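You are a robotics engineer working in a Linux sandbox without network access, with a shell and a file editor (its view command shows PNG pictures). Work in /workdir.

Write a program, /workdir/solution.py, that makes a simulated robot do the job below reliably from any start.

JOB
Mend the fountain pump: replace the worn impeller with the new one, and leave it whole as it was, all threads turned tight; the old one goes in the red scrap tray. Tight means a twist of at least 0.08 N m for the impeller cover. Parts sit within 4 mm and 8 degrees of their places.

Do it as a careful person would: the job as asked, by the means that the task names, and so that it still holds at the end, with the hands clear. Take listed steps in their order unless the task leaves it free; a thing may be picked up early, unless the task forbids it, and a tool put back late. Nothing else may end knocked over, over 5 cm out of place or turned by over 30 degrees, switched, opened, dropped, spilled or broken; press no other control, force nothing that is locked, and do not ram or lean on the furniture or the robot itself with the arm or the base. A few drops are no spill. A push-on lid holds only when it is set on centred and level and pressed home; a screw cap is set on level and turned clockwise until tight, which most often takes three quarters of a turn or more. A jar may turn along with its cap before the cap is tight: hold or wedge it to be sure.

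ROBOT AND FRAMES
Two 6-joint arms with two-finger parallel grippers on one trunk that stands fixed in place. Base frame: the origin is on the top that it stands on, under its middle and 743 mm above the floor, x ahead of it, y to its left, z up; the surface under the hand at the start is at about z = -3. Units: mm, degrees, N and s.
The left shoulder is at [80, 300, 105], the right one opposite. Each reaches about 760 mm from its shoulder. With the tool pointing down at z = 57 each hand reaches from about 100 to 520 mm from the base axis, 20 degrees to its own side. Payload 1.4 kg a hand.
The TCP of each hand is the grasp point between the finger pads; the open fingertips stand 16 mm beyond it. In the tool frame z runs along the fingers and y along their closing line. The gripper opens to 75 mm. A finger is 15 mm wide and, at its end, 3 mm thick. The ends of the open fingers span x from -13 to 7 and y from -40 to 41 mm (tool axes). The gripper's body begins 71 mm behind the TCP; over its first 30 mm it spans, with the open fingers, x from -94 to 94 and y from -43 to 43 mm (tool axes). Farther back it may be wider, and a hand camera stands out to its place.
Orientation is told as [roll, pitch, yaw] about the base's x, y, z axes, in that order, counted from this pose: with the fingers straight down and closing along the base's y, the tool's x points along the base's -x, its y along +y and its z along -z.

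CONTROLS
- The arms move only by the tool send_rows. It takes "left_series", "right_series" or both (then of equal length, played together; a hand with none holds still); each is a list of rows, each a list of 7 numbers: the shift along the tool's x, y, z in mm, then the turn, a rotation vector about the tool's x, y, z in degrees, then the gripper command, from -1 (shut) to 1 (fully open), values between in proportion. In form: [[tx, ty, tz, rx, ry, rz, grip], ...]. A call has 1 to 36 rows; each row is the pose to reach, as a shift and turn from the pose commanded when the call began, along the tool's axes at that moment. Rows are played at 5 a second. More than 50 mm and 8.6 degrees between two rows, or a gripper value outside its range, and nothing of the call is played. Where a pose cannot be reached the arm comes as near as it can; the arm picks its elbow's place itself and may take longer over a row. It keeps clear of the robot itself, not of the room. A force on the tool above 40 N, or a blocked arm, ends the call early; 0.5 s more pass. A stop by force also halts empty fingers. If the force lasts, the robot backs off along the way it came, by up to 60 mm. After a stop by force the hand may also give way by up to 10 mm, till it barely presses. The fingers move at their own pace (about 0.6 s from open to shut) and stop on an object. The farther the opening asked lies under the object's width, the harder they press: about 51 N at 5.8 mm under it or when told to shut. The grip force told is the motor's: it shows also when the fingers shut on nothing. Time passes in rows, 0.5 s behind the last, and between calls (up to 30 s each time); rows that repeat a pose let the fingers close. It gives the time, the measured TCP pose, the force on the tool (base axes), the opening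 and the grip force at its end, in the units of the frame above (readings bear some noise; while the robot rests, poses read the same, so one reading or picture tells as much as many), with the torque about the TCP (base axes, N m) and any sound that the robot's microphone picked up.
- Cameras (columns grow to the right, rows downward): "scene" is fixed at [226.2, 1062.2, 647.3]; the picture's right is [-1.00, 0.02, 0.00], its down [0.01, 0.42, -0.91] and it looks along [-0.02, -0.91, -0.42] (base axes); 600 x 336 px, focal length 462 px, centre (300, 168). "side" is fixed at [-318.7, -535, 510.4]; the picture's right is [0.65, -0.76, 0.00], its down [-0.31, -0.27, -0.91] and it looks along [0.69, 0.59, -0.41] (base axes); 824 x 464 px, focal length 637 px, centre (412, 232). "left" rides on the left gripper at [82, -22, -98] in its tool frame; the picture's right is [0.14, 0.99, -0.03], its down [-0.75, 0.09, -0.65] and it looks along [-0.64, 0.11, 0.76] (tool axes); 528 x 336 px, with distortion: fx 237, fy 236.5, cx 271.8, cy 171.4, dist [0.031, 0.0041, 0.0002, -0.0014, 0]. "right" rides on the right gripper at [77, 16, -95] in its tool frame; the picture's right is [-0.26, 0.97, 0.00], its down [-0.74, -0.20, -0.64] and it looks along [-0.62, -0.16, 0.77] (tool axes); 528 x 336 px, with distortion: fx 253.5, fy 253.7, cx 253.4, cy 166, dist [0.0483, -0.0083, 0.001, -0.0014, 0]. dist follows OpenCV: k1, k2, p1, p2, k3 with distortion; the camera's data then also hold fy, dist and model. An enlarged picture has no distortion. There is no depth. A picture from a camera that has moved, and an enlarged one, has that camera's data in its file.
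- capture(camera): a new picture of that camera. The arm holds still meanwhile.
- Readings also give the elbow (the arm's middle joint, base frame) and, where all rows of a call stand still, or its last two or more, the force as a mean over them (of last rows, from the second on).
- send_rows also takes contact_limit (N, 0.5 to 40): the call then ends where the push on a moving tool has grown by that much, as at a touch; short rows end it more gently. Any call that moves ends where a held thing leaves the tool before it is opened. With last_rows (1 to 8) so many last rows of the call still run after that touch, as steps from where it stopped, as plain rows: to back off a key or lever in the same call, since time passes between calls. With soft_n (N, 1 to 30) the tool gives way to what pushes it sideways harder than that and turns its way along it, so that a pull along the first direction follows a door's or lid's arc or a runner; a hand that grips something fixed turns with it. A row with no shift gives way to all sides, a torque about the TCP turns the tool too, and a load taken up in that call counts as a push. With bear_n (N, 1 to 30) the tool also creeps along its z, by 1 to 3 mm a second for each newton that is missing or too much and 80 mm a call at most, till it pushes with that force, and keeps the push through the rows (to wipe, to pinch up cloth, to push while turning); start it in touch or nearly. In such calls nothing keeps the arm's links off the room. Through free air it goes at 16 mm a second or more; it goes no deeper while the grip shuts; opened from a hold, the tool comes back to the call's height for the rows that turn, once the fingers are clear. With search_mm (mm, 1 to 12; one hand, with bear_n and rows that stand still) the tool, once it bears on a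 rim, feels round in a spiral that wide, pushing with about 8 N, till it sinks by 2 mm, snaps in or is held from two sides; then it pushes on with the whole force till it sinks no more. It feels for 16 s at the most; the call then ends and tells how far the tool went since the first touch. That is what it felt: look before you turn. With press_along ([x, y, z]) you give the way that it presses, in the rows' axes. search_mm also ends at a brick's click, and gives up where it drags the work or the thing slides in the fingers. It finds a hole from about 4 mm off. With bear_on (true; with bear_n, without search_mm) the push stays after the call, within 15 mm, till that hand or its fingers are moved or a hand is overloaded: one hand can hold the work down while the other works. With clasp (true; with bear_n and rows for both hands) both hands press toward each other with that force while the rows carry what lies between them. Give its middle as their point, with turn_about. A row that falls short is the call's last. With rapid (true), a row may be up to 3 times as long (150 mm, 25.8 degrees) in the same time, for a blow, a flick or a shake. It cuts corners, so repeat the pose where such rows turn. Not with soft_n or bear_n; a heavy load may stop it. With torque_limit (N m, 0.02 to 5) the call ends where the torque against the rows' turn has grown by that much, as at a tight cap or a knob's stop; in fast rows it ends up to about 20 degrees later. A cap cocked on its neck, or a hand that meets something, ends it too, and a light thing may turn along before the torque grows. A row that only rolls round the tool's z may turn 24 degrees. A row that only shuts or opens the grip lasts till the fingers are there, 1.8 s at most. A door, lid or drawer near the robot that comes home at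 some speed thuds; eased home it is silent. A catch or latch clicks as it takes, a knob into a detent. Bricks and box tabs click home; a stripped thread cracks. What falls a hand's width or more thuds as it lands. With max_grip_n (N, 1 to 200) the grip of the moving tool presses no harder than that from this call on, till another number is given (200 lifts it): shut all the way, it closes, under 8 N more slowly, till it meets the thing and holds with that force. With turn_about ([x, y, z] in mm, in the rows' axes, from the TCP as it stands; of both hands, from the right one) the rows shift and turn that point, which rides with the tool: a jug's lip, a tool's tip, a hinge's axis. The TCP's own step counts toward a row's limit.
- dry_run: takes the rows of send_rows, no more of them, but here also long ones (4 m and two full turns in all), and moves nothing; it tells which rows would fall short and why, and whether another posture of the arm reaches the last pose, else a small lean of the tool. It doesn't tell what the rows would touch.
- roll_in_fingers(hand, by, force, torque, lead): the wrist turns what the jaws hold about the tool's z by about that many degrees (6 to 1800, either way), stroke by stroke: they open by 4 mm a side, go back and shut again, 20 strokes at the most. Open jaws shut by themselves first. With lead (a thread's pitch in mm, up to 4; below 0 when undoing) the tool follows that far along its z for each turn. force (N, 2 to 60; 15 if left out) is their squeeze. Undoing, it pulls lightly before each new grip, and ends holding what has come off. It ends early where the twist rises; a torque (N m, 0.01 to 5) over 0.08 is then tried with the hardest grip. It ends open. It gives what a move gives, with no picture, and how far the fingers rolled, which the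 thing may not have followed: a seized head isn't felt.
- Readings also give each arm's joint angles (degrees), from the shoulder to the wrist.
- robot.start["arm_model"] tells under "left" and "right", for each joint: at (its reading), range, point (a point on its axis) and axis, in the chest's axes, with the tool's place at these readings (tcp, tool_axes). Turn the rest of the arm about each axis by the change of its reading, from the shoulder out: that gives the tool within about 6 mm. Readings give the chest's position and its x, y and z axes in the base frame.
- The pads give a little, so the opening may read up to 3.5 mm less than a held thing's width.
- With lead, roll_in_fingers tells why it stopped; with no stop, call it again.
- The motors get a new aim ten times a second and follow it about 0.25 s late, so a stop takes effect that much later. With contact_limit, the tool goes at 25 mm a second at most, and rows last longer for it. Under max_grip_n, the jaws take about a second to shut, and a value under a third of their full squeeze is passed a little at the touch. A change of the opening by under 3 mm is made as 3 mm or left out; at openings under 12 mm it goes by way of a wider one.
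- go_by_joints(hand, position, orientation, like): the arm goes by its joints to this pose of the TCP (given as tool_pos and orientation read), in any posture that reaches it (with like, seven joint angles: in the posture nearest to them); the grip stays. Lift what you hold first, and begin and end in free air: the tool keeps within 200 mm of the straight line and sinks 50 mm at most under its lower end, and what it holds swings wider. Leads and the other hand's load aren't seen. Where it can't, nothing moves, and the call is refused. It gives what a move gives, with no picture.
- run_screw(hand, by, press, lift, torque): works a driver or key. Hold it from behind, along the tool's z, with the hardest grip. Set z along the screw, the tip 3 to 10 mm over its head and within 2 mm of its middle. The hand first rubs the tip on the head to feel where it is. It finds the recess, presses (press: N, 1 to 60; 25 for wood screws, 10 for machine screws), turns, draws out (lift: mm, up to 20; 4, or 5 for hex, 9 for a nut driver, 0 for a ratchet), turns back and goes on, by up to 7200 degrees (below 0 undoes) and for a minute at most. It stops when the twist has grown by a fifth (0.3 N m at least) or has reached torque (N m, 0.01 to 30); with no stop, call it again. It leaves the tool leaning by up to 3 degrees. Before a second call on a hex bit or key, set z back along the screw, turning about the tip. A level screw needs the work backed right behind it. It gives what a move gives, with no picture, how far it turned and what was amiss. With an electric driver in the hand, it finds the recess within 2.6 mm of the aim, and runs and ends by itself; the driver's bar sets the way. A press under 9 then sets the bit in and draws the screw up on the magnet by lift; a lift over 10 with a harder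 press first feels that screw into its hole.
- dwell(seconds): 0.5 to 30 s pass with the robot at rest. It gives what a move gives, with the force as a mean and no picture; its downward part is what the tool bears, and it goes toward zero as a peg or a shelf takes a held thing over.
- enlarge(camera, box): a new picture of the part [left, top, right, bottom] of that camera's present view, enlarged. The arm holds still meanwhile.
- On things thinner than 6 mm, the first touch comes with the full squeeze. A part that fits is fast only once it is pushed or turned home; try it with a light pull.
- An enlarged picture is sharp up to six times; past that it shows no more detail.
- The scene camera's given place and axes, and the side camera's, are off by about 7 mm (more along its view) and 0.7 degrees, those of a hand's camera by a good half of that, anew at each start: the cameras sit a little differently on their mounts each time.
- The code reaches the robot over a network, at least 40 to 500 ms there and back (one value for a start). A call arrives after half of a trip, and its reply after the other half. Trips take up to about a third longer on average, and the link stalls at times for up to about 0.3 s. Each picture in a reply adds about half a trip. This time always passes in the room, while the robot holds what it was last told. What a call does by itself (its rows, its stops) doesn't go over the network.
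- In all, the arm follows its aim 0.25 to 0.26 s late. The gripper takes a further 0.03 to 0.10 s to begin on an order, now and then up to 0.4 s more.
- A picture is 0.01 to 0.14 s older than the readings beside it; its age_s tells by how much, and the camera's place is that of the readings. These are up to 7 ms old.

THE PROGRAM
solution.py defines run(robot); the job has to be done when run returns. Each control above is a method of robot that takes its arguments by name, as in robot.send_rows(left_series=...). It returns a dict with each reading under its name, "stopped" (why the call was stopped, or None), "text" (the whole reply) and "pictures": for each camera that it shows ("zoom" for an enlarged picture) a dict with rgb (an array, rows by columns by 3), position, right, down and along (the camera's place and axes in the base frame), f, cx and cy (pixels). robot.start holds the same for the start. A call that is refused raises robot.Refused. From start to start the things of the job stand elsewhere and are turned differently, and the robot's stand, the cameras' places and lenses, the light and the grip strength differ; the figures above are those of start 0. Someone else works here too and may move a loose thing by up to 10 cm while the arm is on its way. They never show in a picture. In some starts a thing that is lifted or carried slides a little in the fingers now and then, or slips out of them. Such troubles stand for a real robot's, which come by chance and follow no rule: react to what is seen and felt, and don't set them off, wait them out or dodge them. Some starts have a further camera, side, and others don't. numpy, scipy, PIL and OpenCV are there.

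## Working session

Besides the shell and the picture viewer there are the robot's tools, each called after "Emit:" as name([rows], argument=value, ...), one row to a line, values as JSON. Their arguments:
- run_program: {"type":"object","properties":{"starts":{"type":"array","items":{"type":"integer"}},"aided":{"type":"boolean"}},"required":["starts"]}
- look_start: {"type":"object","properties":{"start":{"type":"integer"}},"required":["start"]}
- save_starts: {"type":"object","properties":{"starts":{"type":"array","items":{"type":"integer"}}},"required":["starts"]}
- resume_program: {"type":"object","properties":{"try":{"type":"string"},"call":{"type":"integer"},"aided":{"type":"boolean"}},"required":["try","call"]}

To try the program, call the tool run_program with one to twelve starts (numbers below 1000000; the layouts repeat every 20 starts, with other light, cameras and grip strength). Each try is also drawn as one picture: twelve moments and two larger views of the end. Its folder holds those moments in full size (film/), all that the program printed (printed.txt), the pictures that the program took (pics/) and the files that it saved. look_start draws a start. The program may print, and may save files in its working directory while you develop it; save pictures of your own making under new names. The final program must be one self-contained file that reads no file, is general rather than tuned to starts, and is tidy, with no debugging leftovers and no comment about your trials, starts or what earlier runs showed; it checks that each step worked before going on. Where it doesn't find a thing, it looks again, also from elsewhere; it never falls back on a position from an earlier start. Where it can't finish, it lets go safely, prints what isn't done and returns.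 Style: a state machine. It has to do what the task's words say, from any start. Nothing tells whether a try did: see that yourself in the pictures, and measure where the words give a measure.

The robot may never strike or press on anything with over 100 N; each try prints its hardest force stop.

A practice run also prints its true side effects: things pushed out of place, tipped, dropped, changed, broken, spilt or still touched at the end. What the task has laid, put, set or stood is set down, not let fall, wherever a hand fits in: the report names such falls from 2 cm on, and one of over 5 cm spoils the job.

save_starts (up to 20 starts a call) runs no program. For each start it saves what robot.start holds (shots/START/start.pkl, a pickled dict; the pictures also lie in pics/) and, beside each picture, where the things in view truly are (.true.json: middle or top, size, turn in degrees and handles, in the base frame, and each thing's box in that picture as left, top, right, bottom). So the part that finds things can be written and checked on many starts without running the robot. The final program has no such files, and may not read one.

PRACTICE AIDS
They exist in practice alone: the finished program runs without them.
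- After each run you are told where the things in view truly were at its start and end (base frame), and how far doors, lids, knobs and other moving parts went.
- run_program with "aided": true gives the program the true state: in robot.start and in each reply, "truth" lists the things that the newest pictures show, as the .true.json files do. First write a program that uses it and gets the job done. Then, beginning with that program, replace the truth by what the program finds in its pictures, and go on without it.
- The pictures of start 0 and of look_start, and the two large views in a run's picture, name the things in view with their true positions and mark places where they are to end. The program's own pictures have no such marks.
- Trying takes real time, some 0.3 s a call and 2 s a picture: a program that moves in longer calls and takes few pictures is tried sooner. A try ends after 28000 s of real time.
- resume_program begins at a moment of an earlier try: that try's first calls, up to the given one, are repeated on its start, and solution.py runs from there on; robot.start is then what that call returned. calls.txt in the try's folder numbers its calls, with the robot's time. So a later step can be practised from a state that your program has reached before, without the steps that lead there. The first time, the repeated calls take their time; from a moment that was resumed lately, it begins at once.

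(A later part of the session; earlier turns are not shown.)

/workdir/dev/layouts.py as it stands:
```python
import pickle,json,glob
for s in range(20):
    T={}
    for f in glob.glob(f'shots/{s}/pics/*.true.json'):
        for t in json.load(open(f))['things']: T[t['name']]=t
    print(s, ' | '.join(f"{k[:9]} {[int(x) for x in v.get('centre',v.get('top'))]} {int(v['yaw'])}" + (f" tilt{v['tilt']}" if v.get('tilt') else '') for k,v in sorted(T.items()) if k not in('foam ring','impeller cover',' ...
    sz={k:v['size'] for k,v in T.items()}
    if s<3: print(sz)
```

Emit:
run_program(starts=[4,3], aided=true)

```text
start 4: the program ran to its end; ended at 5 s after 8 calls; force stops 0; side effects: none; picture: runs/002_start4/film.png
truly, at the start (base frame, mm): new impeller middle [252.0, 349.0, 20.0], turned -149.0 degrees; foam ring middle [278.0, 79.0, 109.0], turned -94.0 degrees; impeller cover middle [278.0, 79.0, 90.0], turned -94.0 degrees; strainer cage middle [278.0, 79.0, 96.0], turned -94.0 degrees; red scrap tray top [271.0, -234.0, -1.0], turned -98.0 degrees; scrap tray middle [271.0, -234.0, 9.0], turned -98.0 degrees; pump leaflet middle [587.0, 169.0, 127.0], turned -102.0 degrees; pump motor middle [275.0, 44.0, 43.0], turned -94.0 degrees
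truly, at the end (base frame, mm): new impeller middle [252.0, 349.0, 20.0], turned -149.0 degrees; foam ring middle [278.0, 79.0, 109.0], turned -94.0 degrees; impeller cover middle [278.0, 79.0, 90.0], turned -94.0 degrees; strainer cage middle [278.0, 79.0, 96.0], turned -94.0 degrees; red scrap tray top [271.0, -234.0, -1.0], turned -98.0 degrees; scrap tray middle [271.0, -234.0, 9.0], turned -98.0 degrees; pump leaflet middle [587.0, 169.0, 127.0], turned -102.0 degrees; pump motor middle [275.0, 44.0, 43.0], turned -94.0 degrees
 'along': array([-0.1184,  0.2315, -0.9656]), 'f': 1961.6, 'cx': 226.7, 'cy': 6.1, 'age_s': 0.053}
scene new impeller [np.float64(331.51130796447296), np.float64(103.9674327204243), np.float64(360.4470060397209), np.float64(127.11599118062271)] (336, 600, 3) {'position': array([ 321.6, -136.1, 1044.4]), 'right': array([0.8903, 0.4553, 0.    ]), 'down': array([ 0.4396, -0.8597, -0.26  ]), 'along': array([-0.1184,  0.2315, -0.9656]), 'f': 4495.2, 'cx': -337.0, 'cy': 910.0, 'age_s': 0.068}
scene strainer cage [np.float64(299.708234627417), np.float64(166.1793715054047), np.float64(339.40195347550434), np.float64(197.93434658387454)] (336, 600, 3) {'position': array([ 321.6, -136.1, 1044.4]), 'right': array([0.8903, 0.4553, 0.    ]), 'down': array([ 0.4396, -0.8597, -0.26  ]), 'along': array([-0.1184,  0.2315, -0.9656]), 'f': 3480.2, 'cx': 94.1, 'cy': 21.7, 'age_s': 0.055}
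side pump leaflet [np.float64(368.67843491514515), np.float64(71.92472617906564), np.float64(614.0186986426243), np.float64(268.1969371610489)] (464, 824, 3) {'position': array([-349.2, -492.4,  514. ]), 'right': array([ 0.6781, -0.7349,  0.    ]), 'down': array([-0.3031, -0.2796, -0.911 ]), 'along': array([ 0.6696,  0.6178, -0.4124]), 'f': 1501.3, 'cx': 225.9, 'cy': 379.2, 'age_s': 0.081}
side pump motor [np.float64(357.331283300387), np.float64(233.28922518513926), np.float64(505.94202278220405), np.float64(352.1778167705929)] (464, 824, 3) {'position': array([-349.2, -492.4,  514. ]), 'right': array([ 0.6781, -0.7349,  0.    ]), 'down': array([-0.3031, -0.2796, -0.911 ]), 'along': array([ 0.6696,  0.6178, -0.4124]), 'f': 2485.4, 'cx': 337.9, 'cy': -3.9, 'age_s': 0.085}
side new impeller [np.float64(264.4545835523625), np.float64(227.78588088915674), np.float64(321.05671313511476), np.float64(273.06758455535856)] (464, 824, 3) {'position': array([-349.2, -492.4,  514. ]), 'right': array([ 0.6781, -0.7349,  0.    ]), 'down': array([-0.3031, -0.2796, -0.911 ]), 'along': array([ 0.6696,  0.6178, -0.4124]), 'f': 6429.6, 'cx': 1617.4, 'cy': 50.4, 'age_s': 0.066}
side strainer cage [np.float64(375.17492449177746), np.float64(220.4909646075741), np.float64(456.0831649761843), np.float64(285.21755699509964)] (464, 824, 3) {'position': array([-349.2, -492.4,  514. ]), 'right': array([ 0.6781, -0.7349,  0.    ]), 'down': array([-0.3031, -0.2796, -0.911 ]), 'along': array([ 0.6696,  0.6178, -0.4124]), 'f': 4550.2, 'cx': 387.0, 'cy': 85.7, 'age_s': 0.086}
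7.14 times; it has an f, cx and cy of its own

start 3: the program ran to its end; ended at 2 s after 8 calls; force stops 0; side effects: none; picture: runs/002_start3/film.png
truly, at the start (base frame, mm): new impeller middle [302.0, 209.0, 19.0], turned -76.0 degrees; foam ring middle [285.0, 37.0, 108.0], turned -81.0 degrees; impeller cover middle [285.0, 37.0, 89.0], turned -81.0 degrees; strainer cage middle [285.0, 37.0, 95.0], turned -81.0 degrees; scrap tray middle [299.0, -237.0, 8.0], turned -80.0 degrees; pump leaflet middle [577.0, 182.0, 127.0], turned -110.0 degrees; pump motor middle [290.0, 2.0, 43.0], turned -81.0 degrees
truly, at the end (base frame, mm): new impeller middle [302.0, 209.0, 19.0], turned -76.0 degrees; foam ring middle [285.0, 37.0, 108.0], turned -81.0 degrees; impeller cover middle [285.0, 37.0, 89.0], turned -81.0 degrees; strainer cage middle [285.0, 37.0, 95.0], turned -81.0 degrees; scrap tray middle [299.0, -237.0, 8.0], turned -80.0 degrees; pump leaflet middle [577.0, 182.0, 127.0], turned -110.0 degrees; pump motor middle [290.0, 2.0, 43.0], turned -81.0 degrees
f': 1803.4, 'cx': 159.3, 'cy': 70.3, 'age_s': 0.085}
scene new impeller [np.float64(275.6176377175372), np.float64(230.92883482192315), np.float64(335.73996242224456), np.float64(279.02669458568903)] (336, 600, 3) {'position': array([136.4, 855.3, 425.6]), 'right': array([-0.9651, -0.2619,  0.    ]), 'down': array([-0.0925,  0.341 , -0.9355]), 'along': array([ 0.245 , -0.9029, -0.3533]), 'f': 3165.1, 'cx': 265.7, 'cy': -425.1, 'age_s': 0.049}
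scene strainer cage [np.float64(305.6397409722235), np.float64(151.69512013914454), np.float64(367.73484191964127), np.float64(201.37120089707872)] (336, 600, 3) {'position': array([136.4, 855.3, 425.6]), 'right': array([-0.9651, -0.2619,  0.    ]), 'down': array([-0.0925,  0.341 , -0.9355]), 'along': array([ 0.245 , -0.9029, -0.3533]), 'f': 3101.8, 'cx': 58.1, 'cy': 114.2, 'age_s': 0.08}
side pump leaflet [np.float64(212.11556873369847), np.float64(163.8494238054708), np.float64(400.3190410249858), np.float64(314.4122016385007)] (464, 824, 3) {'position': array([1.3000e+00, 1.5644e+03, 6.2880e+02]), 'right': array([-0.9757, -0.2193,  0.    ]), 'down': array([-0.0683,  0.3039, -0.9503]), 'along': array([ 0.2084, -0.9271, -0.3115]), 'f': 1958.7, 'cx': 737.7, 'cy': 212.0, 'age_s': 0.098}
side pump motor [np.float64(393.5127133390189), np.float64(222.25858026467566), np.float64(476.4317893281184), np.float64(288.59384105595524)] (464, 824, 3) {'position': array([1.3000e+00, 1.5644e+03, 6.2880e+02]), 'right': array([-0.9757, -0.2193,  0.    ]), 'down': array([-0.0683,  0.3039, -0.9503]), 'along': array([ 0.2084, -0.9271, -0.3115]), 'f': 4481.2, 'cx': 253.8, 'cy': 70.3, 'age_s': 0.06}
side new impeller [np.float64(392.5074081424007), np.float64(277.2111242536757), np.float64(434.74142685333), np.float64(310.998339222419)] (464, 824, 3) {'position': array([1.3000e+00, 1.5644e+03, 6.2880e+02]), 'right': array([-0.9757, -0.2193,  0.    ]), 'down': array([-0.0683,  0.3039, -0.9503]), 'along': array([ 0.2084, -0.9271, -0.3115]), 'f': 8962.4, 'cx': 397.9, 'cy': -632.7, 'age_s': 0.098}
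side strainer cage [np.float64(411.2826788515199), np.float64(222.57039961855287), np.float64(457.8803813084485), np.float64(259.8485615840957)] (464, 824, 3) {'position': array([1.3000e+00, 1.5644e+03, 6.2880e+02]), 'right': array([-0.9757, -0.2193,  0.    ]), 'down': array([-0.0683,  0.3039, -0.9503]), 'along': array([ 0.2084, -0.9271, -0.3115]), 'f': 7993.5, 'cx': 136.1, 'cy': 125.4, 'age_s': 0.09}
12.54 times; it has an f, cx and cy of its own
```

```bash
cd /workdir; ls -R runs/002_start4; head -c 2500 runs/002_start4/printed.txt; cat runs/002_start4/calls.txt
```

```text
runs/002_start4:
calls.txt
film
film.png
pics
printed.txt
solution.py
z_scene_new_impeller.png
z_scene_pump_leaflet.png
z_scene_pump_motor.png
z_scene_strainer_cage.png
z_side_new_impeller.png
z_side_pump_leaflet.png
z_side_pump_motor.png
z_side_strainer_cage.png

runs/002_start4/film:
00_0s.png
01_0s.png
02_0s.png
03_0s.png
04_0s.png
05_0s.png
06_5s.png
07_5s.png
08_5s.png
09_5s.png
10_5s.png
11_5s.png

runs/002_start4/pics:
000_left.json
000_left.png
000_right.json
000_right.png
000_scene.json
000_scene.png
000_side.json
000_side.png
001_zoom.json
001_zoom.png
002_zoom.json
002_zoom.png
003_zoom.json
003_zoom.png
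004_zoom.json
004_zoom.png
005_zoom.json
005_zoom.png
006_zoom.json
006_zoom.png
007_zoom.json
007_zoom.png
008_zoom.json
008_zoom.png
dict_keys(['stopped', 'text', 't', 'left_tool_pos', 'left_orientation', 'left_wrist_force', 'left_wrist_torque', 'left_grip_width', 'left_finger_force', 'left_joint angles', 'left_elbow', 'right_tool_pos', 'right_orientation', 'right_wrist_force', 'right_wrist_torque', 'right_grip_width', 'right_finger_force', 'right_joint angles', 'right_elbow', 'chest position', 'chest axes', 'truth', 'pictures', 'arm_model'])
[{'name': 'new impeller', 'centre': [252.0, 349.0, 20.0], 'size': [33.0, 33.0, 50.0], 'yaw': -149.0, 'tilt': 0, 'foot_top_z': [-5.0, 45.0]}, {'name': 'foam ring', 'centre': [278.0, 79.0, 109.0], 'size': [45.0, 43.0, 24.0], 'yaw': -94.0, 'tilt': 0, 'foot_top_z': [97.0, 121.0]}, {'name': 'impeller cover', 'centre': [278.0, 79.0, 90.0], 'size': [49.0, 49.0, 57.0], 'yaw': -94.0, 'tilt': 0, 'foot_top_z': [61.0, 118.0]}, {'name': 'strainer cage', 'centre': [278.0, 79.0, 96.0], 'size': [58.0, 58.0, 69.0], 'yaw': -94.0, 'tilt': 0, 'foot_top_z': [61.0, 130.0]}, {'name': 'red scrap tray', 'top': [271.0, -234.0, -1.0], 'size': [116.0, 86.0], 'yaw': -98.0}, {'name': 'scrap tray', 'centre': [271.0, -234.0, 9.0], 'size': [130.0, 100.0, 28.0], 'yaw': -98.0, 'tilt': 0, 'foot_top_z': [-5.0, 23.0]}, {'name': 'pump leaflet', 'centre': [587.0, 169.0, 127.0], 'size': [420.0, 193.0, 265.0], 'yaw': -102.0, 'tilt': 0, 'foot_top_z': [-5.0, 260.0]}, {'name': 'pump motor', 'centre': [275.0, 44.0, 43.0], 'size': [161.0, 86.0, 97.0], 'yaw': -94.0, 'tilt': 0, 'foot_top_z': [-5.0, 92.0]}]
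scene pump leaflet [np.float64(350.4005506985562), np.float64(136.3774364048908), np.float64(510.0743010749282), np.float64(264.11643670598846)] (336, 600, 3) {'position': array([ 321.6, -136.1, 1044.4]), 'right': array([0.8903, 0.4553, 0.    ]), 'down': array([ 0.4396, -0.8597, -0.26  ]), 'along': array([-0.1184,  0.2315, -0.9656]), 'f': 842.9, 'cx': -41.2, 'cy': 84.0, 'age_s': 0.059}
scene pump motor [np.float64(277.9988484734146), np.float64(167.06492861996475), np.float64(347.6543572068628), np.float64(222.78933560672328)] (336, 600, 3) {'position': array([ 321.6, -136.1, 1044.4]), 'right': array([0.8903, 0.4553, 0.    ]), 'down': array([ 0.4396, -0.8597, -0.26  ]), 'along': array([-0.1184,  0.2315, -0.9656]), 'f': 1961.6, 'cx': 226.7, 'cy': 6.1, 'age_s': 0.053}
scene new impeller [np.float64(331.51130796447296), np.float64(103.9674327204243), np.float64(360.4470060397209), np.float64(127.11599118062271)] (336, 600, 3) {'position': array([ 321.6, -136.1, 1044.4]), 'right': array([0.8903, 0.1 0.3 s enlarge
2 0.8 s enlarge
3 1.4 s enlarge
4 1.9 s enlarge
5 2.5 s enlarge
6 3.2 s enlarge
7 3.8 s enlarge
8 4.5 s enlarge
```

View /workdir/runs/002_start4/z_side_pump_leaflet.png

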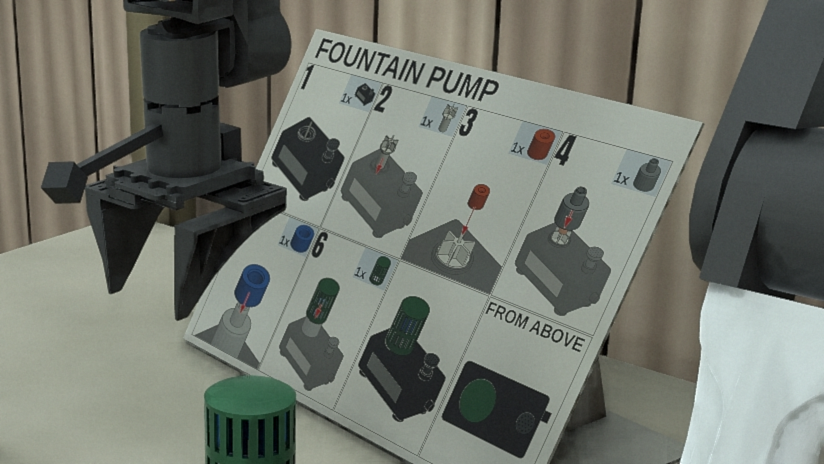

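View /workdir/runs/002_start4/z_side_pump_motor.png

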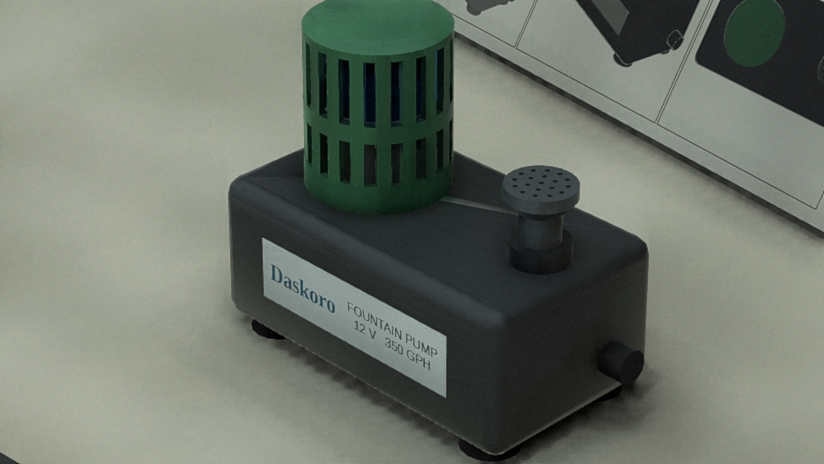

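View /workdir/runs/002_start4/z_side_new_impeller.png

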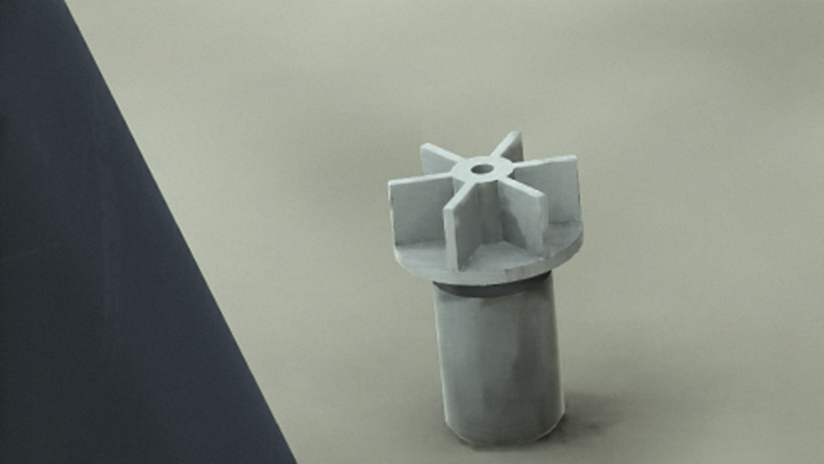

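View /workdir/runs/002_start4/z_side_strainer_cage.png

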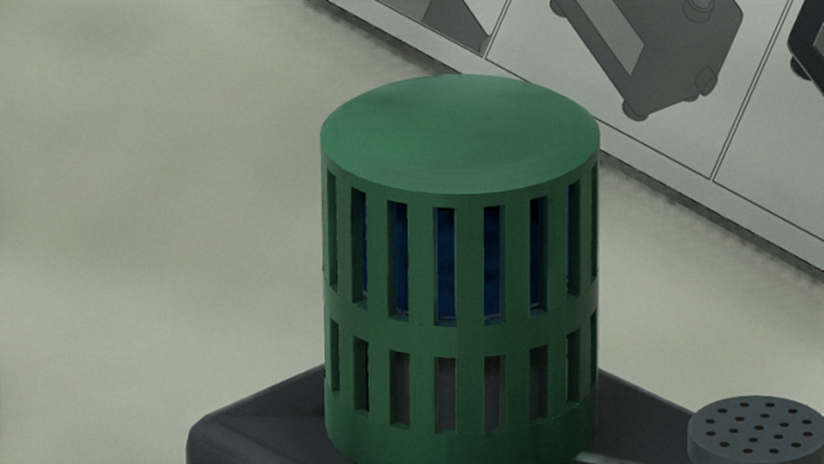

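```bash
cd /workdir; cat > solution.py <<'E'
import numpy as np
from PIL import Image
def run(robot):
    f0=robot.start['pictures']['side']['f']
    k=f0/1501.3
    for i,(u,v) in enumerate([(310,150),(385,165),(470,225),(560,235),(245,300),(320,320),(540,145),(650,175)]):
        c=(412+(u-225.9)*k,232+(v-379.2)*k)
        r=30 if i<6 else 15
        o=robot.enlarge(camera='side',box=[c[0]-r,c[1]-r,c[0]+r,c[1]+r])
E
```

```text
(no output)
```

Emit:
run_program(starts=[4], aided=true)

```text
start 4: the program ran to its end; ended at 3 s after 8 calls; force stops 0; side effects: none; picture: runs/003_start4/film.png
truly, at the start (base frame, mm): new impeller middle [252.0, 349.0, 20.0], turned -149.0 degrees; foam ring middle [278.0, 79.0, 109.0], turned -94.0 degrees; impeller cover middle [278.0, 79.0, 90.0], turned -94.0 degrees; strainer cage middle [278.0, 79.0, 96.0], turned -94.0 degrees; red scrap tray top [271.0, -234.0, -1.0], turned -98.0 degrees; scrap tray middle [271.0, -234.0, 9.0], turned -98.0 degrees; pump leaflet middle [587.0, 169.0, 127.0], turned -102.0 degrees; pump motor middle [275.0, 44.0, 43.0], turned -94.0 degrees
truly, at the end (base frame, mm): new impeller middle [252.0, 349.0, 20.0], turned -149.0 degrees; foam ring middle [278.0, 79.0, 109.0], turned -94.0 degrees; impeller cover middle [278.0, 79.0, 90.0], turned -94.0 degrees; strainer cage middle [278.0, 79.0, 96.0], turned -94.0 degrees; red scrap tray top [271.0, -234.0, -1.0], turned -98.0 degrees; scrap tray middle [271.0, -234.0, 9.0], turned -98.0 degrees; pump leaflet middle [587.0, 169.0, 127.0], turned -102.0 degrees; pump motor middle [275.0, 44.0, 43.0], turned -94.0 degrees
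```

```bash
cd /workdir; python3 -c "
from PIL import Image
W=Image.new('RGB',(464*4,464*2))
for i in range(8):
    im=Image.open(f'runs/003_start4/pics/00{i+1}_zoom.png').crop((180,0,644,464))
    W.paste(im,(464*(i%4),464*(i//4)))
W.save('pics/m.png')"
```

```text
(no output)
```

View /workdir/pics/m.png

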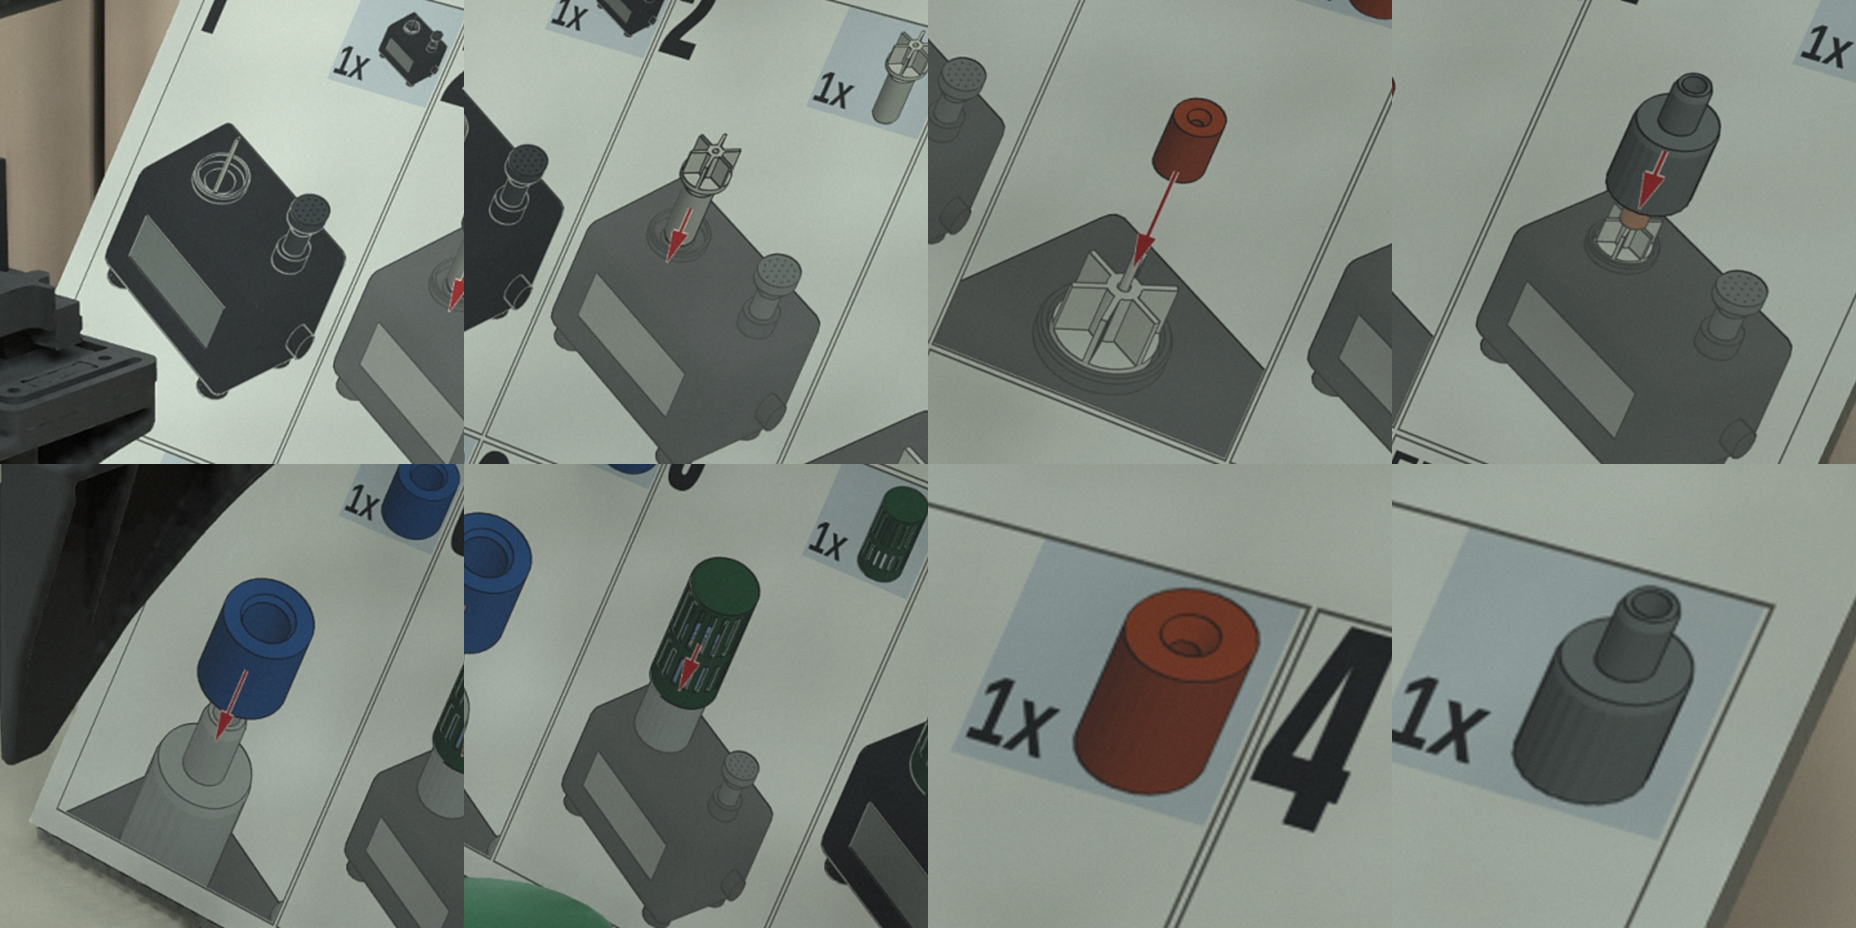

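```bash
cd /workdir
cat > dev/xlib.py <<'E'
import numpy as np, pickle, cv2
from scipy.spatial.transform import Rotation as Rot
R0=np.diag([-1.,1,-1])
def rpy(o): return Rot.from_euler('xyz',o,degrees=True).as_matrix()@R0
LOG=open('log.txt','w')
def log(*a): print(*a,file=LOG,flush=True)
class X:
    def __init__(s,robot):
        s.r=robot; s.o=robot.start; s.grip={'left':1,'right':1}; s.T={}; s.n=0; s.rec=[]
        s.note(s.o,'start')
    def note(s,o,tag=''):
        if 'left_tool_pos' in o: s.o=o
        for t in o.get('truth') or []: s.T[t['name']]=t
        s.rec.append((tag,{k:v for k,v in o.items() if k!='pictures'}))
        return o
    def call(s,name,**k):
        s.n+=1
        return s.note(getattr(s.r,name)(**k),name)
    def pose(s,h='left'): return np.array(s.o[h+'_tool_pos']),rpy(s.o[h+'_orientation'])
    def show(s,tag='',h='left'):
        o=s.o; log(s.n,tag,'t',o['t'],'p',o[h+'_tool_pos'],'o',o[h+'_orientation'],'F',o[h+'_wrist_force'],'M',o[h+'_wrist_torque'],'w',o[h+'_grip_width'],o[h+'_finger_force'],o['stopped'] or '',o.get('sound',''))
    def rows(s,rows,h='left',**k): return s.call('send_rows',**{h+'_series':[list(map(float,r)) for r in rows]},**k)
    def rel(s,dp,dr=(0,0,0),h='left',step=30,astep=7,hold=0,**k):
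        p,R=s.pose(h); t=R.T@np.array(dp,float); r=R.T@np.array(dr,float)
        n=int(max(1,np.ceil(np.linalg.norm(t)/step),np.ceil(np.linalg.norm(r)/astep)))
        rows=[[*(t*i/n),*(r*i/n),s.grip[h]] for i in range(1,n+1)]
        return s.rows(rows+[rows[-1]]*hold,h,**k)
    def go(s,P,Rt=None,h='left',it=1,**k):
        for i in range(it):
            p,R=s.pose(h)
            dr=Rot.from_matrix(Rt@R.T).as_rotvec(degrees=True) if Rt is not None else np.zeros(3)
            s.rel(np.array(P)-p,dr,h,**k)
    def setgrip(s,g,h='left',n=1,**k):
        s.grip[h]=g; return s.rows([[0]*6+[g]]*n,h,**k)
    def snap(s,name,cam='left',box=None):
        o=s.call('capture',camera=cam) if box is None else s.call('enlarge',camera=cam,box=list(map(float,box)))
        p=dict(o['pictures'][cam if box is None else 'zoom']); p['read']={k:v for k,v in s.o.items() if k not in('pictures','text')}; p['T']=dict(s.T)
        pickle.dump(p,open(name+'.pkl','wb')); cv2.imwrite(name+'.png',p['rgb'][...,::-1]); return p
    def zoomat(s,name,cam,P,r):
        p=s.cams[cam]; d=np.array(P)-p['position']; z=d@p['along']; k=p['f']/z
        c=p['cx']+k*(d@p['right']),p['cy']+k*(d@p['down'])
        return s.snap(name,cam,[c[0]-k*r,c[1]-k*r,c[0]+k*r,c[1]+k*r])
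    def done(s): pickle.dump(s.rec,open('rec.pkl','wb'))
E
cat > dev/e1.py <<'E'
def run(robot):
    x=X(robot); x.cams=robot.start['pictures']
    c=np.array(x.T['strainer cage']['centre'])
    x.rel([-100,0,110]); x.show('up'); log(x.o['text']); log(list(x.o['pictures']))
    yaw=np.degrees(np.arctan2(c[1]-300,c[0]-60)); Rt=rpy([0,0,yaw])
    P=c+[0,0,90]; log(P,yaw)
    for i in range(4): x.go(P,Rt); x.show('go')
    x.snap('a0'); x.snap('a0z',box=[0,0,528,336])
    x.zoomat('s0','side',c+[0,0,80],150)
    log(robot.dry_run(left_series=[[0,0,0,0,0,0,1],[-500,0,0,0,0,0,1]])['text'])
    for ax in range(3):
        for sg in (1,-1):
            for i in range(8):
                d=np.zeros(3); d[ax]=sg*1.0
                x.rel(d); x.show(f'{ax} {sg}')
    x.done()
E
cat dev/xlib.py dev/e1.py > solution.py
```

```text
(no output)
```

Emit:
run_program(starts=[4], aided=true)

```text
start 4: the program ran to its end; ended at 55 s after 57 calls; force stops 0; side effects: none; picture: runs/004_start4/film.png
truly, at the start (base frame, mm): new impeller middle [252.0, 349.0, 20.0], turned -149.0 degrees; foam ring middle [278.0, 79.0, 109.0], turned -94.0 degrees; impeller cover middle [278.0, 79.0, 90.0], turned -94.0 degrees; strainer cage middle [278.0, 79.0, 96.0], turned -94.0 degrees; red scrap tray top [271.0, -234.0, -1.0], turned -98.0 degrees; scrap tray middle [271.0, -234.0, 9.0], turned -98.0 degrees; pump leaflet middle [587.0, 169.0, 127.0], turned -102.0 degrees; pump motor middle [275.0, 44.0, 43.0], turned -94.0 degrees
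truly, at the end (base frame, mm): new impeller middle [252.0, 349.0, 20.0], turned -149.0 degrees; foam ring middle [278.0, 79.0, 109.0], turned -94.0 degrees; impeller cover middle [278.0, 79.0, 90.0], turned -94.0 degrees; strainer cage middle [278.0, 79.0, 96.0], turned -94.0 degrees; red scrap tray top [271.0, -234.0, -1.0], turned -98.0 degrees; pump motor middle [275.0, 44.0, 43.0], turned -94.0 degrees; scrap tray middle [271.0, -234.0, 9.0], turned -98.0 degrees; pump leaflet middle [587.0, 169.0, 127.0], turned -102.0 degrees
```

```bash
cd /workdir; cut -c1-400 runs/004*/log.txt | sed 's/ M \[.*//' 
```

```text
1 up t 1.4 p [349.0, 294.3, 169.9] o [-0.7, -0.4, 0.2] F [5.1, -0.8, 3.4]
t: 1.4
left_tool_pos: [349.0, 294.3, 169.9]
left_orientation: [-0.7, -0.4, 0.2]
left_wrist_force: [5.1, -0.8, 3.4]
left_wrist_torque: [-0.03, -0.02, 0.02]
left_grip_width: 75.0
left_finger_force: 0.0
left_joint angles: [0.6, 14.0, 0.0, 78.5, 87.1, 89.3, 0.8]
left_elbow: [143.9, 299.0, 361.1]
left hand out of reach, approached as far as the arm can: row 3 (row 3: joint 4 at its end (1 is at the shoulder); short by 11.0 mm and 0.0 degrees)
right_tool_pos: [397.8, -294.5, 121.8]
right_orientation: [0.7, 1.3, -0.3]
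right_wrist_force: [-0.1, -0.1, 0.7]
right_wrist_torque: [0.01, 0.02, 0.0]
right_grip_width: 75.0
right_finger_force: 0.1
right_joint angles: [0.5, 26.0, 0.0, 73.6, 81.8, 89.3, 0.8]
right_elbow: [196.0, -298.9, 342.0]
left joints allow a turn about the tool's z of: [120.0, -120.0]
chest position: [0.0, -0.1, 104.9]
chest axes: [[1.0, 0.0, 0.0], [0.0, 1.0, 0.0], [0.0, 0.0, 1.0]]
[]
[278.  79. 186.] -45.39153681759073
2 go t 3.0 p [321.2, 211.7, 171.2] o [-0.9, 0.1, -17.4] F [6.0, -1.9, 3.8]
3 go t 4.2 p [310.0, 185.7, 171.3] o [-0.9, 0.2, -22.8] F [4.2, -0.7, 1.2]
4 go t 5.2 p [301.0, 169.4, 171.6] o [-0.8, 0.3, -26.5] F [1.7, 0.4, -1.9]
5 go t 6.1 p [296.0, 157.8, 173.8] o [-0.7, -0.3, -29.1] F [-3.1, 2.5, -4.5]
left hand would fall short: row 2 (row 2: joint 4 at its end (1 is at the shoulder); short by 491.0 mm and 0.0 degrees; no clear posture reaches the last pose from here)
9 0 1 t 8.7 p [296.5, 157.4, 174.4] o [-0.7, -0.5, -29.1] F [-3.2, 3.3, -4.8]
10 0 1 t 9.6 p [297.6, 157.1, 175.3] o [-0.7, -0.7, -29.1] F [-5.6, 3.8, -4.3]
11 0 1 t 10.8 p [298.1, 156.9, 176.0] o [-0.7, -0.9, -29.0] F [-5.3, 3.4, -5.2]
12 0 1 t 11.8 p [299.4, 156.7, 175.9] o [-0.7, -0.9, -29.0] F [-6.0, 3.2, -5.7]
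13 0 1 t 12.8 p [300.1, 156.5, 176.0] o [-0.7, -1.0, -28.9] F [-6.6, 3.1, -5.0]
14 0 1 t 13.8 p [300.5, 156.6, 176.0] o [-0.7, -1.0, -28.9] F [-6.1, 3.5, -5.3]
15 0 1 t 14.7 p [302.1, 155.5, 176.2] o [-0.7, -1.1, -28.9] F [-6.4, 2.5, -5.8]
16 0 1 t 15.7 p [302.4, 155.4, 176.1] o [-0.7, -1.1, -28.9] F [-6.8, 3.5, -4.7]
17 0 -1 t 16.7 p [302.4, 155.4, 176.1] o [-0.7, -1.1, -28.9] F [-6.3, 2.9, -4.5]
18 0 -1 t 17.7 p [302.3, 155.4, 176.1] o [-0.7, -1.1, -28.9] F [-4.7, 1.9, -3.0]
19 0 -1 t 18.7 p [302.2, 155.3, 176.1] o [-0.7, -1.1, -28.9] F [-3.2, 1.1, -2.6]
20 0 -1 t 19.7 p [302.1, 155.2, 176.1] o [-0.7, -1.1, -28.9] F [-0.2, 0.7, -0.7]
21 0 -1 t 20.7 p [301.9, 154.8, 176.2] o [-0.7, -1.1, -29.0] F [-0.4, 0.1, -0.4]
22 0 -1 t 21.7 p [301.9, 154.9, 176.2] o [-0.7, -1.1, -29.0] F [1.6, -1.4, 1.3]
23 0 -1 t 22.7 p [301.7, 154.6, 176.2] o [-0.7, -1.1, -29.1] F [3.4, -0.6, 1.9]
24 0 -1 t 23.7 p [301.5, 154.5, 176.1] o [-0.7, -1.1, -29.1] F [5.6, -2.4, 3.3]
25 1 1 t 24.7 p [301.5, 154.5, 176.1] o [-0.7, -1.1, -29.1] F [4.7, -2.4, 3.5]
26 1 1 t 25.7 p [301.3, 155.1, 175.6] o [-0.7, -1.0, -29.0] F [4.5, -1.3, 3.7]
27 1 1 t 26.7 p [300.0, 156.7, 173.4] o [-0.7, -0.4, -28.9] F [6.3, -3.4, 3.3]
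28 1 1 t 27.6 p [300.1, 157.0, 173.4] o [-0.7, -0.4, -28.9] F [5.3, -3.5, 2.8]
29 1 1 t 28.6 p [300.3, 157.1, 173.4] o [-0.7, -0.4, -28.9] F [4.7, -4.8, 3.7]
30 1 1 t 29.6 p [300.3, 157.1, 173.5] o [-0.7, -0.4, -28.9] F [5.5, -4.8, 3.2]
31 1 1 t 30.6 p [300.0, 158.1, 173.8] o [-0.7, -0.4, -28.7] F [5.3, -4.4, 3.4]
32 1 1 t 31.7 p [300.3, 160.0, 173.2] o [-0.7, -0.3, -28.7] F [5.3, -5.2, 3.1]
33 1 -1 t 32.6 p [300.3, 160.0, 173.2] o [-0.7, -0.3, -28.7] F [5.6, -4.7, 3.5]
34 1 -1 t 33.6 p [300.2, 159.8, 173.2] o [-0.7, -0.3, -28.7] F [5.2, -3.1, 3.1]
35 1 -1 t 34.6 p [300.1, 159.6, 173.3] o [-0.7, -0.3, -28.8] F [4.0, -1.4, 1.3]
36 1 -1 t 35.6 p [299.6, 159.2, 173.4] o [-0.7, -0.3, -28.8] F [3.0, -1.5, 0.5]
37 1 -1 t 36.6 p [299.5, 158.4, 173.2] o [-0.7, -0.3, -28.9] F [2.8, -0.5, 0.6]
38 1 -1 t 37.5 p [299.5, 158.4, 173.2] o [-0.7, -0.3, -28.9] F [3.5, 0.3, 1.8]
39 1 -1 t 38.5 p [299.3, 158.2, 173.2] o [-0.7, -0.3, -29.0] F [0.8, -0.1, -0.5]
40 1 -1 t 39.6 p [299.0, 157.8, 173.1] o [-0.7, -0.3, -29.1] F [-0.2, 0.9, -1.9]
41 2 1 t 40.5 p [298.9, 157.8, 173.1] o [-0.7, -0.3, -29.1] F [0.3, 2.1, -2.8]
42 2 1 t 41.5 p [298.8, 157.7, 173.2] o [-0.7, -0.2, -29.1] F [-0.2, 2.1, -2.7]
43 2 1 t 42.6 p [298.7, 157.7, 173.2] o [-0.7, -0.2, -29.1] F [0.3, 2.0, -2.8]
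44 2 1 t 43.5 p [298.7, 157.7, 173.2] o [-0.7, -0.2, -29.1] F [-0.5, 1.3, -1.7]
45 2 1 t 44.5 p [298.4, 157.2, 173.2] o [-0.7, -0.3, -29.2] F [2.2, 0.8, -1.4]
46 2 1 t 45.5 p [298.4, 157.2, 173.2] o [-0.7, -0.3, -29.2] F [1.0, 0.7, -1.2]
47 2 1 t 46.5 p [298.4, 157.2, 173.2] o [-0.7, -0.3, -29.2] F [1.9, 0.1, -0.8]
48 2 1 t 47.5 p [298.4, 157.3, 173.2] o [-0.7, -0.3, -29.2] F [1.3, 0.5, -1.3]
49 2 -1 t 48.4 p [298.4, 157.3, 173.2] o [-0.7, -0.3, -29.2] F [1.0, 0.4, -2.0]
50 2 -1 t 49.4 p [298.4, 157.2, 173.2] o [-0.7, -0.3, -29.2] F [0.8, 0.3, -1.6]
51 2 -1 t 50.4 p [298.4, 157.2, 173.2] o [-0.7, -0.3, -29.2] F [1.9, -0.6, -1.7]
52 2 -1 t 51.4 p [298.5, 157.2, 173.1] o [-0.7, -0.3, -29.2] F [2.2, -0.5, -0.8]
53 2 -1 t 52.4 p [298.5, 157.1, 173.1] o [-0.7, -0.3, -29.2] F [2.7, -1.2, 1.3]
54 2 -1 t 53.3 p [298.5, 157.1, 173.1] o [-0.7, -0.3, -29.2] F [4.3, -1.3, 1.4]
55 2 -1 t 54.3 p [298.8, 156.1, 173.1] o [-0.7, -0.5, -29.2] F [6.1, -1.6, 3.4]
56 2 -1 t 55.2 p [298.9, 156.2, 171.7] o [-0.7, -0.4, -29.2] F [5.7, -2.0, 4.2]
```

```bash
cd /workdir; cat > dev/kin.py <<'E'
import numpy as np
from scipy.spatial.transform import Rotation as Rot
JI=[0,1,3,4,5,6]
class Kin:
    def __init__(s,start,h):
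        m=start['arm_model'][h]; c=np.array([0,0,105.])
        s.q0=np.array(m['at'])[JI]; s.lim=np.array(m['range'])[JI]; s.pt=np.array(m['point'])[JI]+c
        s.ax=np.array(m['axis'])[JI]; s.ax/=np.linalg.norm(s.ax,axis=1)[:,None]
        s.tcp=np.array(m['tcp'])+c; s.R=Rot.from_matrix(np.array(m['tool_axes']).T).as_matrix()
    def fk(s,q,jac=False):
        R=np.eye(3); t=np.zeros(3); A=[];P=[]
        Rs=Rot.from_rotvec(s.ax*np.radians(np.array(q)-s.q0)[:,None]).as_matrix()
        for i in range(6):
            A.append(R@s.ax[i]); P.append(R@s.pt[i]+t)
            t=t+R@(s.pt[i]-Rs[i]@s.pt[i]); R=R@Rs[i]
        p=R@s.tcp+t
        if jac:
            A=np.array(A); return p,R@s.R,np.vstack([np.cross(A,p-np.array(P)).T*np.pi/180,A.T])
        return p,R@s.R
    def ik(s,p,R,q=None):
        if q is None:
            q=s.q0.copy(); q[0]=np.degrees(np.arctan2(p[1]-s.pt[0,1],p[0]-s.pt[0,0]))*s.ax[0,2]
        q=np.array(q,float)
        for i in range(60):
            a,B,J=s.fk(q,True); e=np.r_[p-a,Rot.from_matrix(R@B.T).as_rotvec(degrees=True)]
            if abs(e).max()<1e-4: return q
            d=np.linalg.solve(J.T@J+1e-4*np.eye(6),J.T@e); q+=d*min(1,20/abs(d).max())
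        return None
E
cat > dev/t1.py <<'E'
import pickle,sys; sys.path.insert(0,'dev')
from kin import *
R0=np.diag([-1.,1,-1])
def rpy(o): return Rot.from_euler('xyz',o,degrees=True).as_matrix()@R0
st=pickle.load(open('shots/4/start.pkl','rb')); K=Kin(st,'left')
rec=pickle.load(open('runs/004_start4/rec.pkl','rb'))
for tag,o in rec[:6]:
    p,R=K.fk(np.array(o['left_joint angles'])[JI]); print(p.round(1)-o['left_tool_pos'],o['left_joint angles'])
for yaw in (0,90):
 for lean in (0,10,20,30):
  out=[]
  for r in range(150,601,50):
    zs=[]
    for z in range(0,400,5):
        R=Rot.from_euler('y',-lean,degrees=True).as_matrix()@rpy([0,0,yaw])
        q=K.ik(np.array([60+r,300,z]),R)
        if q is not None and (q>K.lim[:,0]).all() and (q<K.lim[:,1]).all(): zs.append(z)
    out.append(f'{r}:{min(zs)}-{max(zs)}' if zs else f'{r}:-')
  print(yaw,lean,*out)
E
python3 dev/t1.py; python3 -c "
from PIL import Image
W=Image.new('RGB',(1056,800))
d='runs/004_start4/'
W.paste(Image.open(d+'a0.png'),(0,0));W.paste(Image.open(d+'a0z.png'),(528,0));W.paste(Image.open(d+'s0.png'),(0,336));W.save('pics/m.png')"
```

```text
[ 0.1  0.2 -0.2] [0.5, 25.1, 0.0, 76.5, 79.2, 89.3, 0.8]
[-0.1  0.   0. ] [0.6, 14.0, 0.0, 78.5, 87.1, 89.3, 0.8]
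[ 0.2 -0.3 -0.1] [18.1, 11.5, 0.0, 81.4, 87.2, 89.1, 0.6]
[-0.3 -0.1  0.1] [23.9, 11.3, 0.0, 81.6, 87.3, 89.1, 1.1]
[-0.3  0.  -0.1] [27.8, 11.2, 0.0, 81.7, 87.4, 89.2, 1.3]
[ 0.  -0.3  0.3] [30.5, 11.1, 0.0, 81.1, 87.4, 89.3, 1.3]
0 0 150:0-165 200:0-175 250:0-175 300:0-165 350:0-145 400:0-110 450:0-50 500:- 550:- 600:-
0 10 150:0-195 200:0-210 250:0-215 300:0-210 350:0-195 400:0-170 450:0-125 500:0-45 550:- 600:-
0 20 150:0-225 200:0-250 250:0-255 300:0-255 350:0-250 400:0-225 450:0-190 500:0-135 550:0-25 600:-
0 30 150:0-265 200:0-290 250:0-300 300:0-305 350:0-300 400:0-280 450:0-250 500:0-200 550:0-130 600:0-10
90 0 150:0-155 200:0-170 250:0-175 300:0-175 350:0-165 400:0-140 450:0-100 500:0-35 550:- 600:-
90 10 150:0-180 200:0-205 250:0-220 300:0-225 350:0-215 400:0-200 450:0-170 500:0-125 550:0-30 600:-
90 20 150:0-215 200:0-245 250:0-265 300:0-270 350:0-270 400:0-260 450:0-235 500:0-195 550:0-130 600:0-5
90 30 150:0-245 200:0-290 250:0-315 300:0-325 350:0-325 400:0-315 450:0-295 500:0-260 550:0-205 600:0-125
```

View /workdir/pics/m.png

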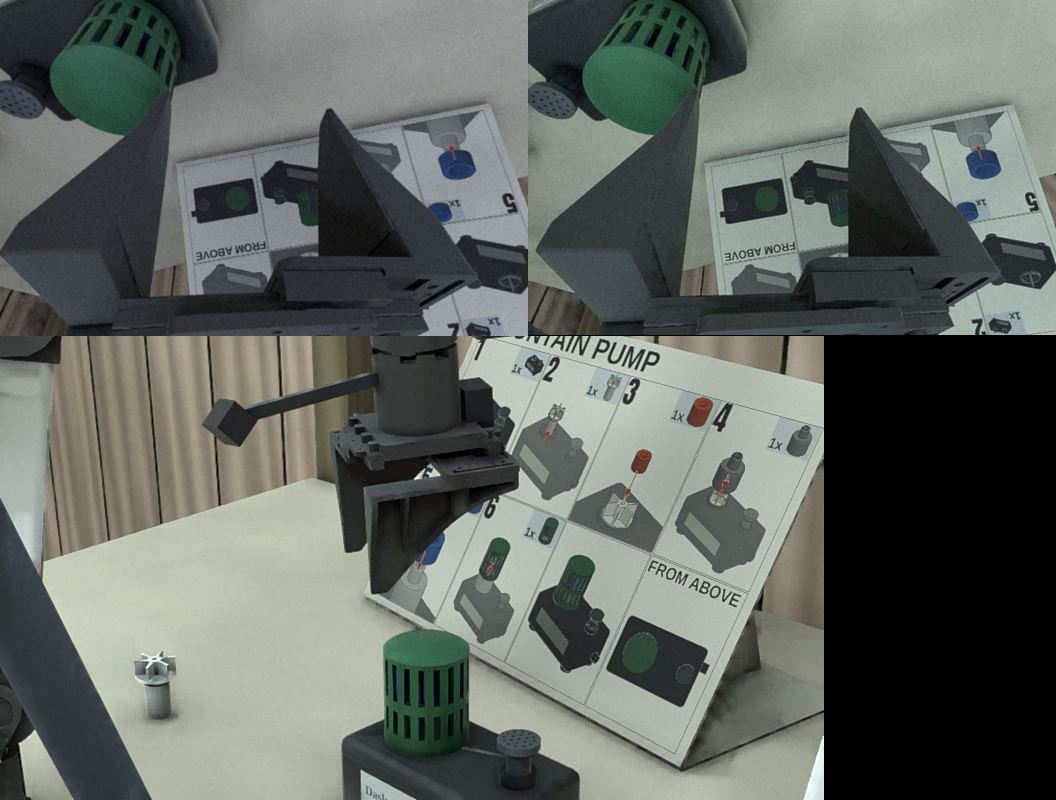

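```bash
cd /workdir; cat > dev/jlib.py <<'E'
class J:
    """joint-space mover that tracks the commanded pose"""
    def __init__(s,x,h='left'):
        s.x=x; s.h=h; s.K=Kin(x.r.start,h); p,R=x.pose(h); s.qc=s.K.ik(p,R,np.array(x.o[h+'_joint angles'])[JI])
    def q(s):
        p,R=s.x.pose(s.h); return s.K.ik(p,R,np.array(s.x.o[s.h+'_joint angles'])[JI])
    def tau(s):
        o=s.x.o; p,R,Jm=s.K.fk(s.q(),True)
        return -(Jm[:3].T@o[s.h+'_wrist_force']*180/np.pi/1000+Jm[3:].T@o[s.h+'_wrist_torque'])
    def play(s,qs,**k):
        p0,Ra=s.K.fk(s.qc); rows=[]
        for q in qs:
            p,R=s.K.fk(q); rows.append([*(Ra.T@(p-p0)),*Rot.from_matrix(Ra.T@R).as_rotvec(degrees=True),s.x.grip[s.h]])
        o=s.x.rows(rows,s.h,**k); s.qc=np.array(qs[-1]); s.x.rec[-1][1]['qc']=s.qc.copy()
        if 'reach' in o['text']: log([l for l in o['text'].split('\n') if 'reach' in l])
        return o
    def to(s,q,**k):
        n=int(np.ceil(abs(q-s.qc).max()/4))+1; qs=list(np.linspace(s.qc,q,n+1)[1:])
        while qs: o=s.play(qs[:36],**k); qs=qs[36:]
        return o
    def line(s,P,Rt=None,step=15,**k):
        p,R=s.K.fk(s.qc); Rt=R if Rt is None else Rt; rv=Rot.from_matrix(Rt@R.T).as_rotvec()
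        n=int(max(1,np.ceil(np.linalg.norm(P-p)/step),np.ceil(np.degrees(np.linalg.norm(rv))/6))); qs=[s.qc]
        for i in range(1,n+1): qs.append(s.K.ik(p+(P-p)*i/n,Rot.from_rotvec(rv*i/n).as_matrix()@R,qs[-1]))
        qs=qs[1:]
        while qs: o=s.play(qs[:36],**k); qs=qs[36:]
        return o
    def by(s,d,**k): return s.line(s.K.fk(s.qc)[0]+np.array(d),**k)
    def ori(s,P,lean=0,yaw=0):
        az=np.degrees(np.arctan2(P[1]-s.K.pt[0,1],P[0]-60))
        return Rot.from_euler('yz',[-lean,az+yaw],degrees=True).as_matrix()@R0
    def show(s,tag=''):
        log(s.x.n,tag,'dq',(s.qc-s.q()).round(2),'tau',s.tau().round(2))
E
cat > dev/e2.py <<'E'
def run(robot):
    x=X(robot); x.cams=robot.start['pictures']; j=J(x)
    c=np.array(x.T['strainer cage']['centre'])
    P=np.array([330,295,200.]); j.to(j.K.ik(P,j.ori(P,20))); j.show()
    P=c+[0,0,75]; Rt=j.ori(P,20); P=P+25*Rt[:,0]*[1,1,0]; q=j.K.ik(P,Rt); j.to(q); j.show(); x.show()
    x.snap('a0',box=[0,0,528,336])
    for a,st in enumerate([.15,.15,.2,.3,.3,.3]):
        for sg,n in ((1,14),(-1,24),(1,10)):
            for i in range(n):
                d=np.zeros(6); d[a]=sg*st
                j.play([j.qc+d]); x.rec[-1][1]['a']=a
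    x.done()
E
cat dev/xlib.py dev/kin.py dev/jlib.py dev/e2.py > solution.py
```

```text
(no output)
```

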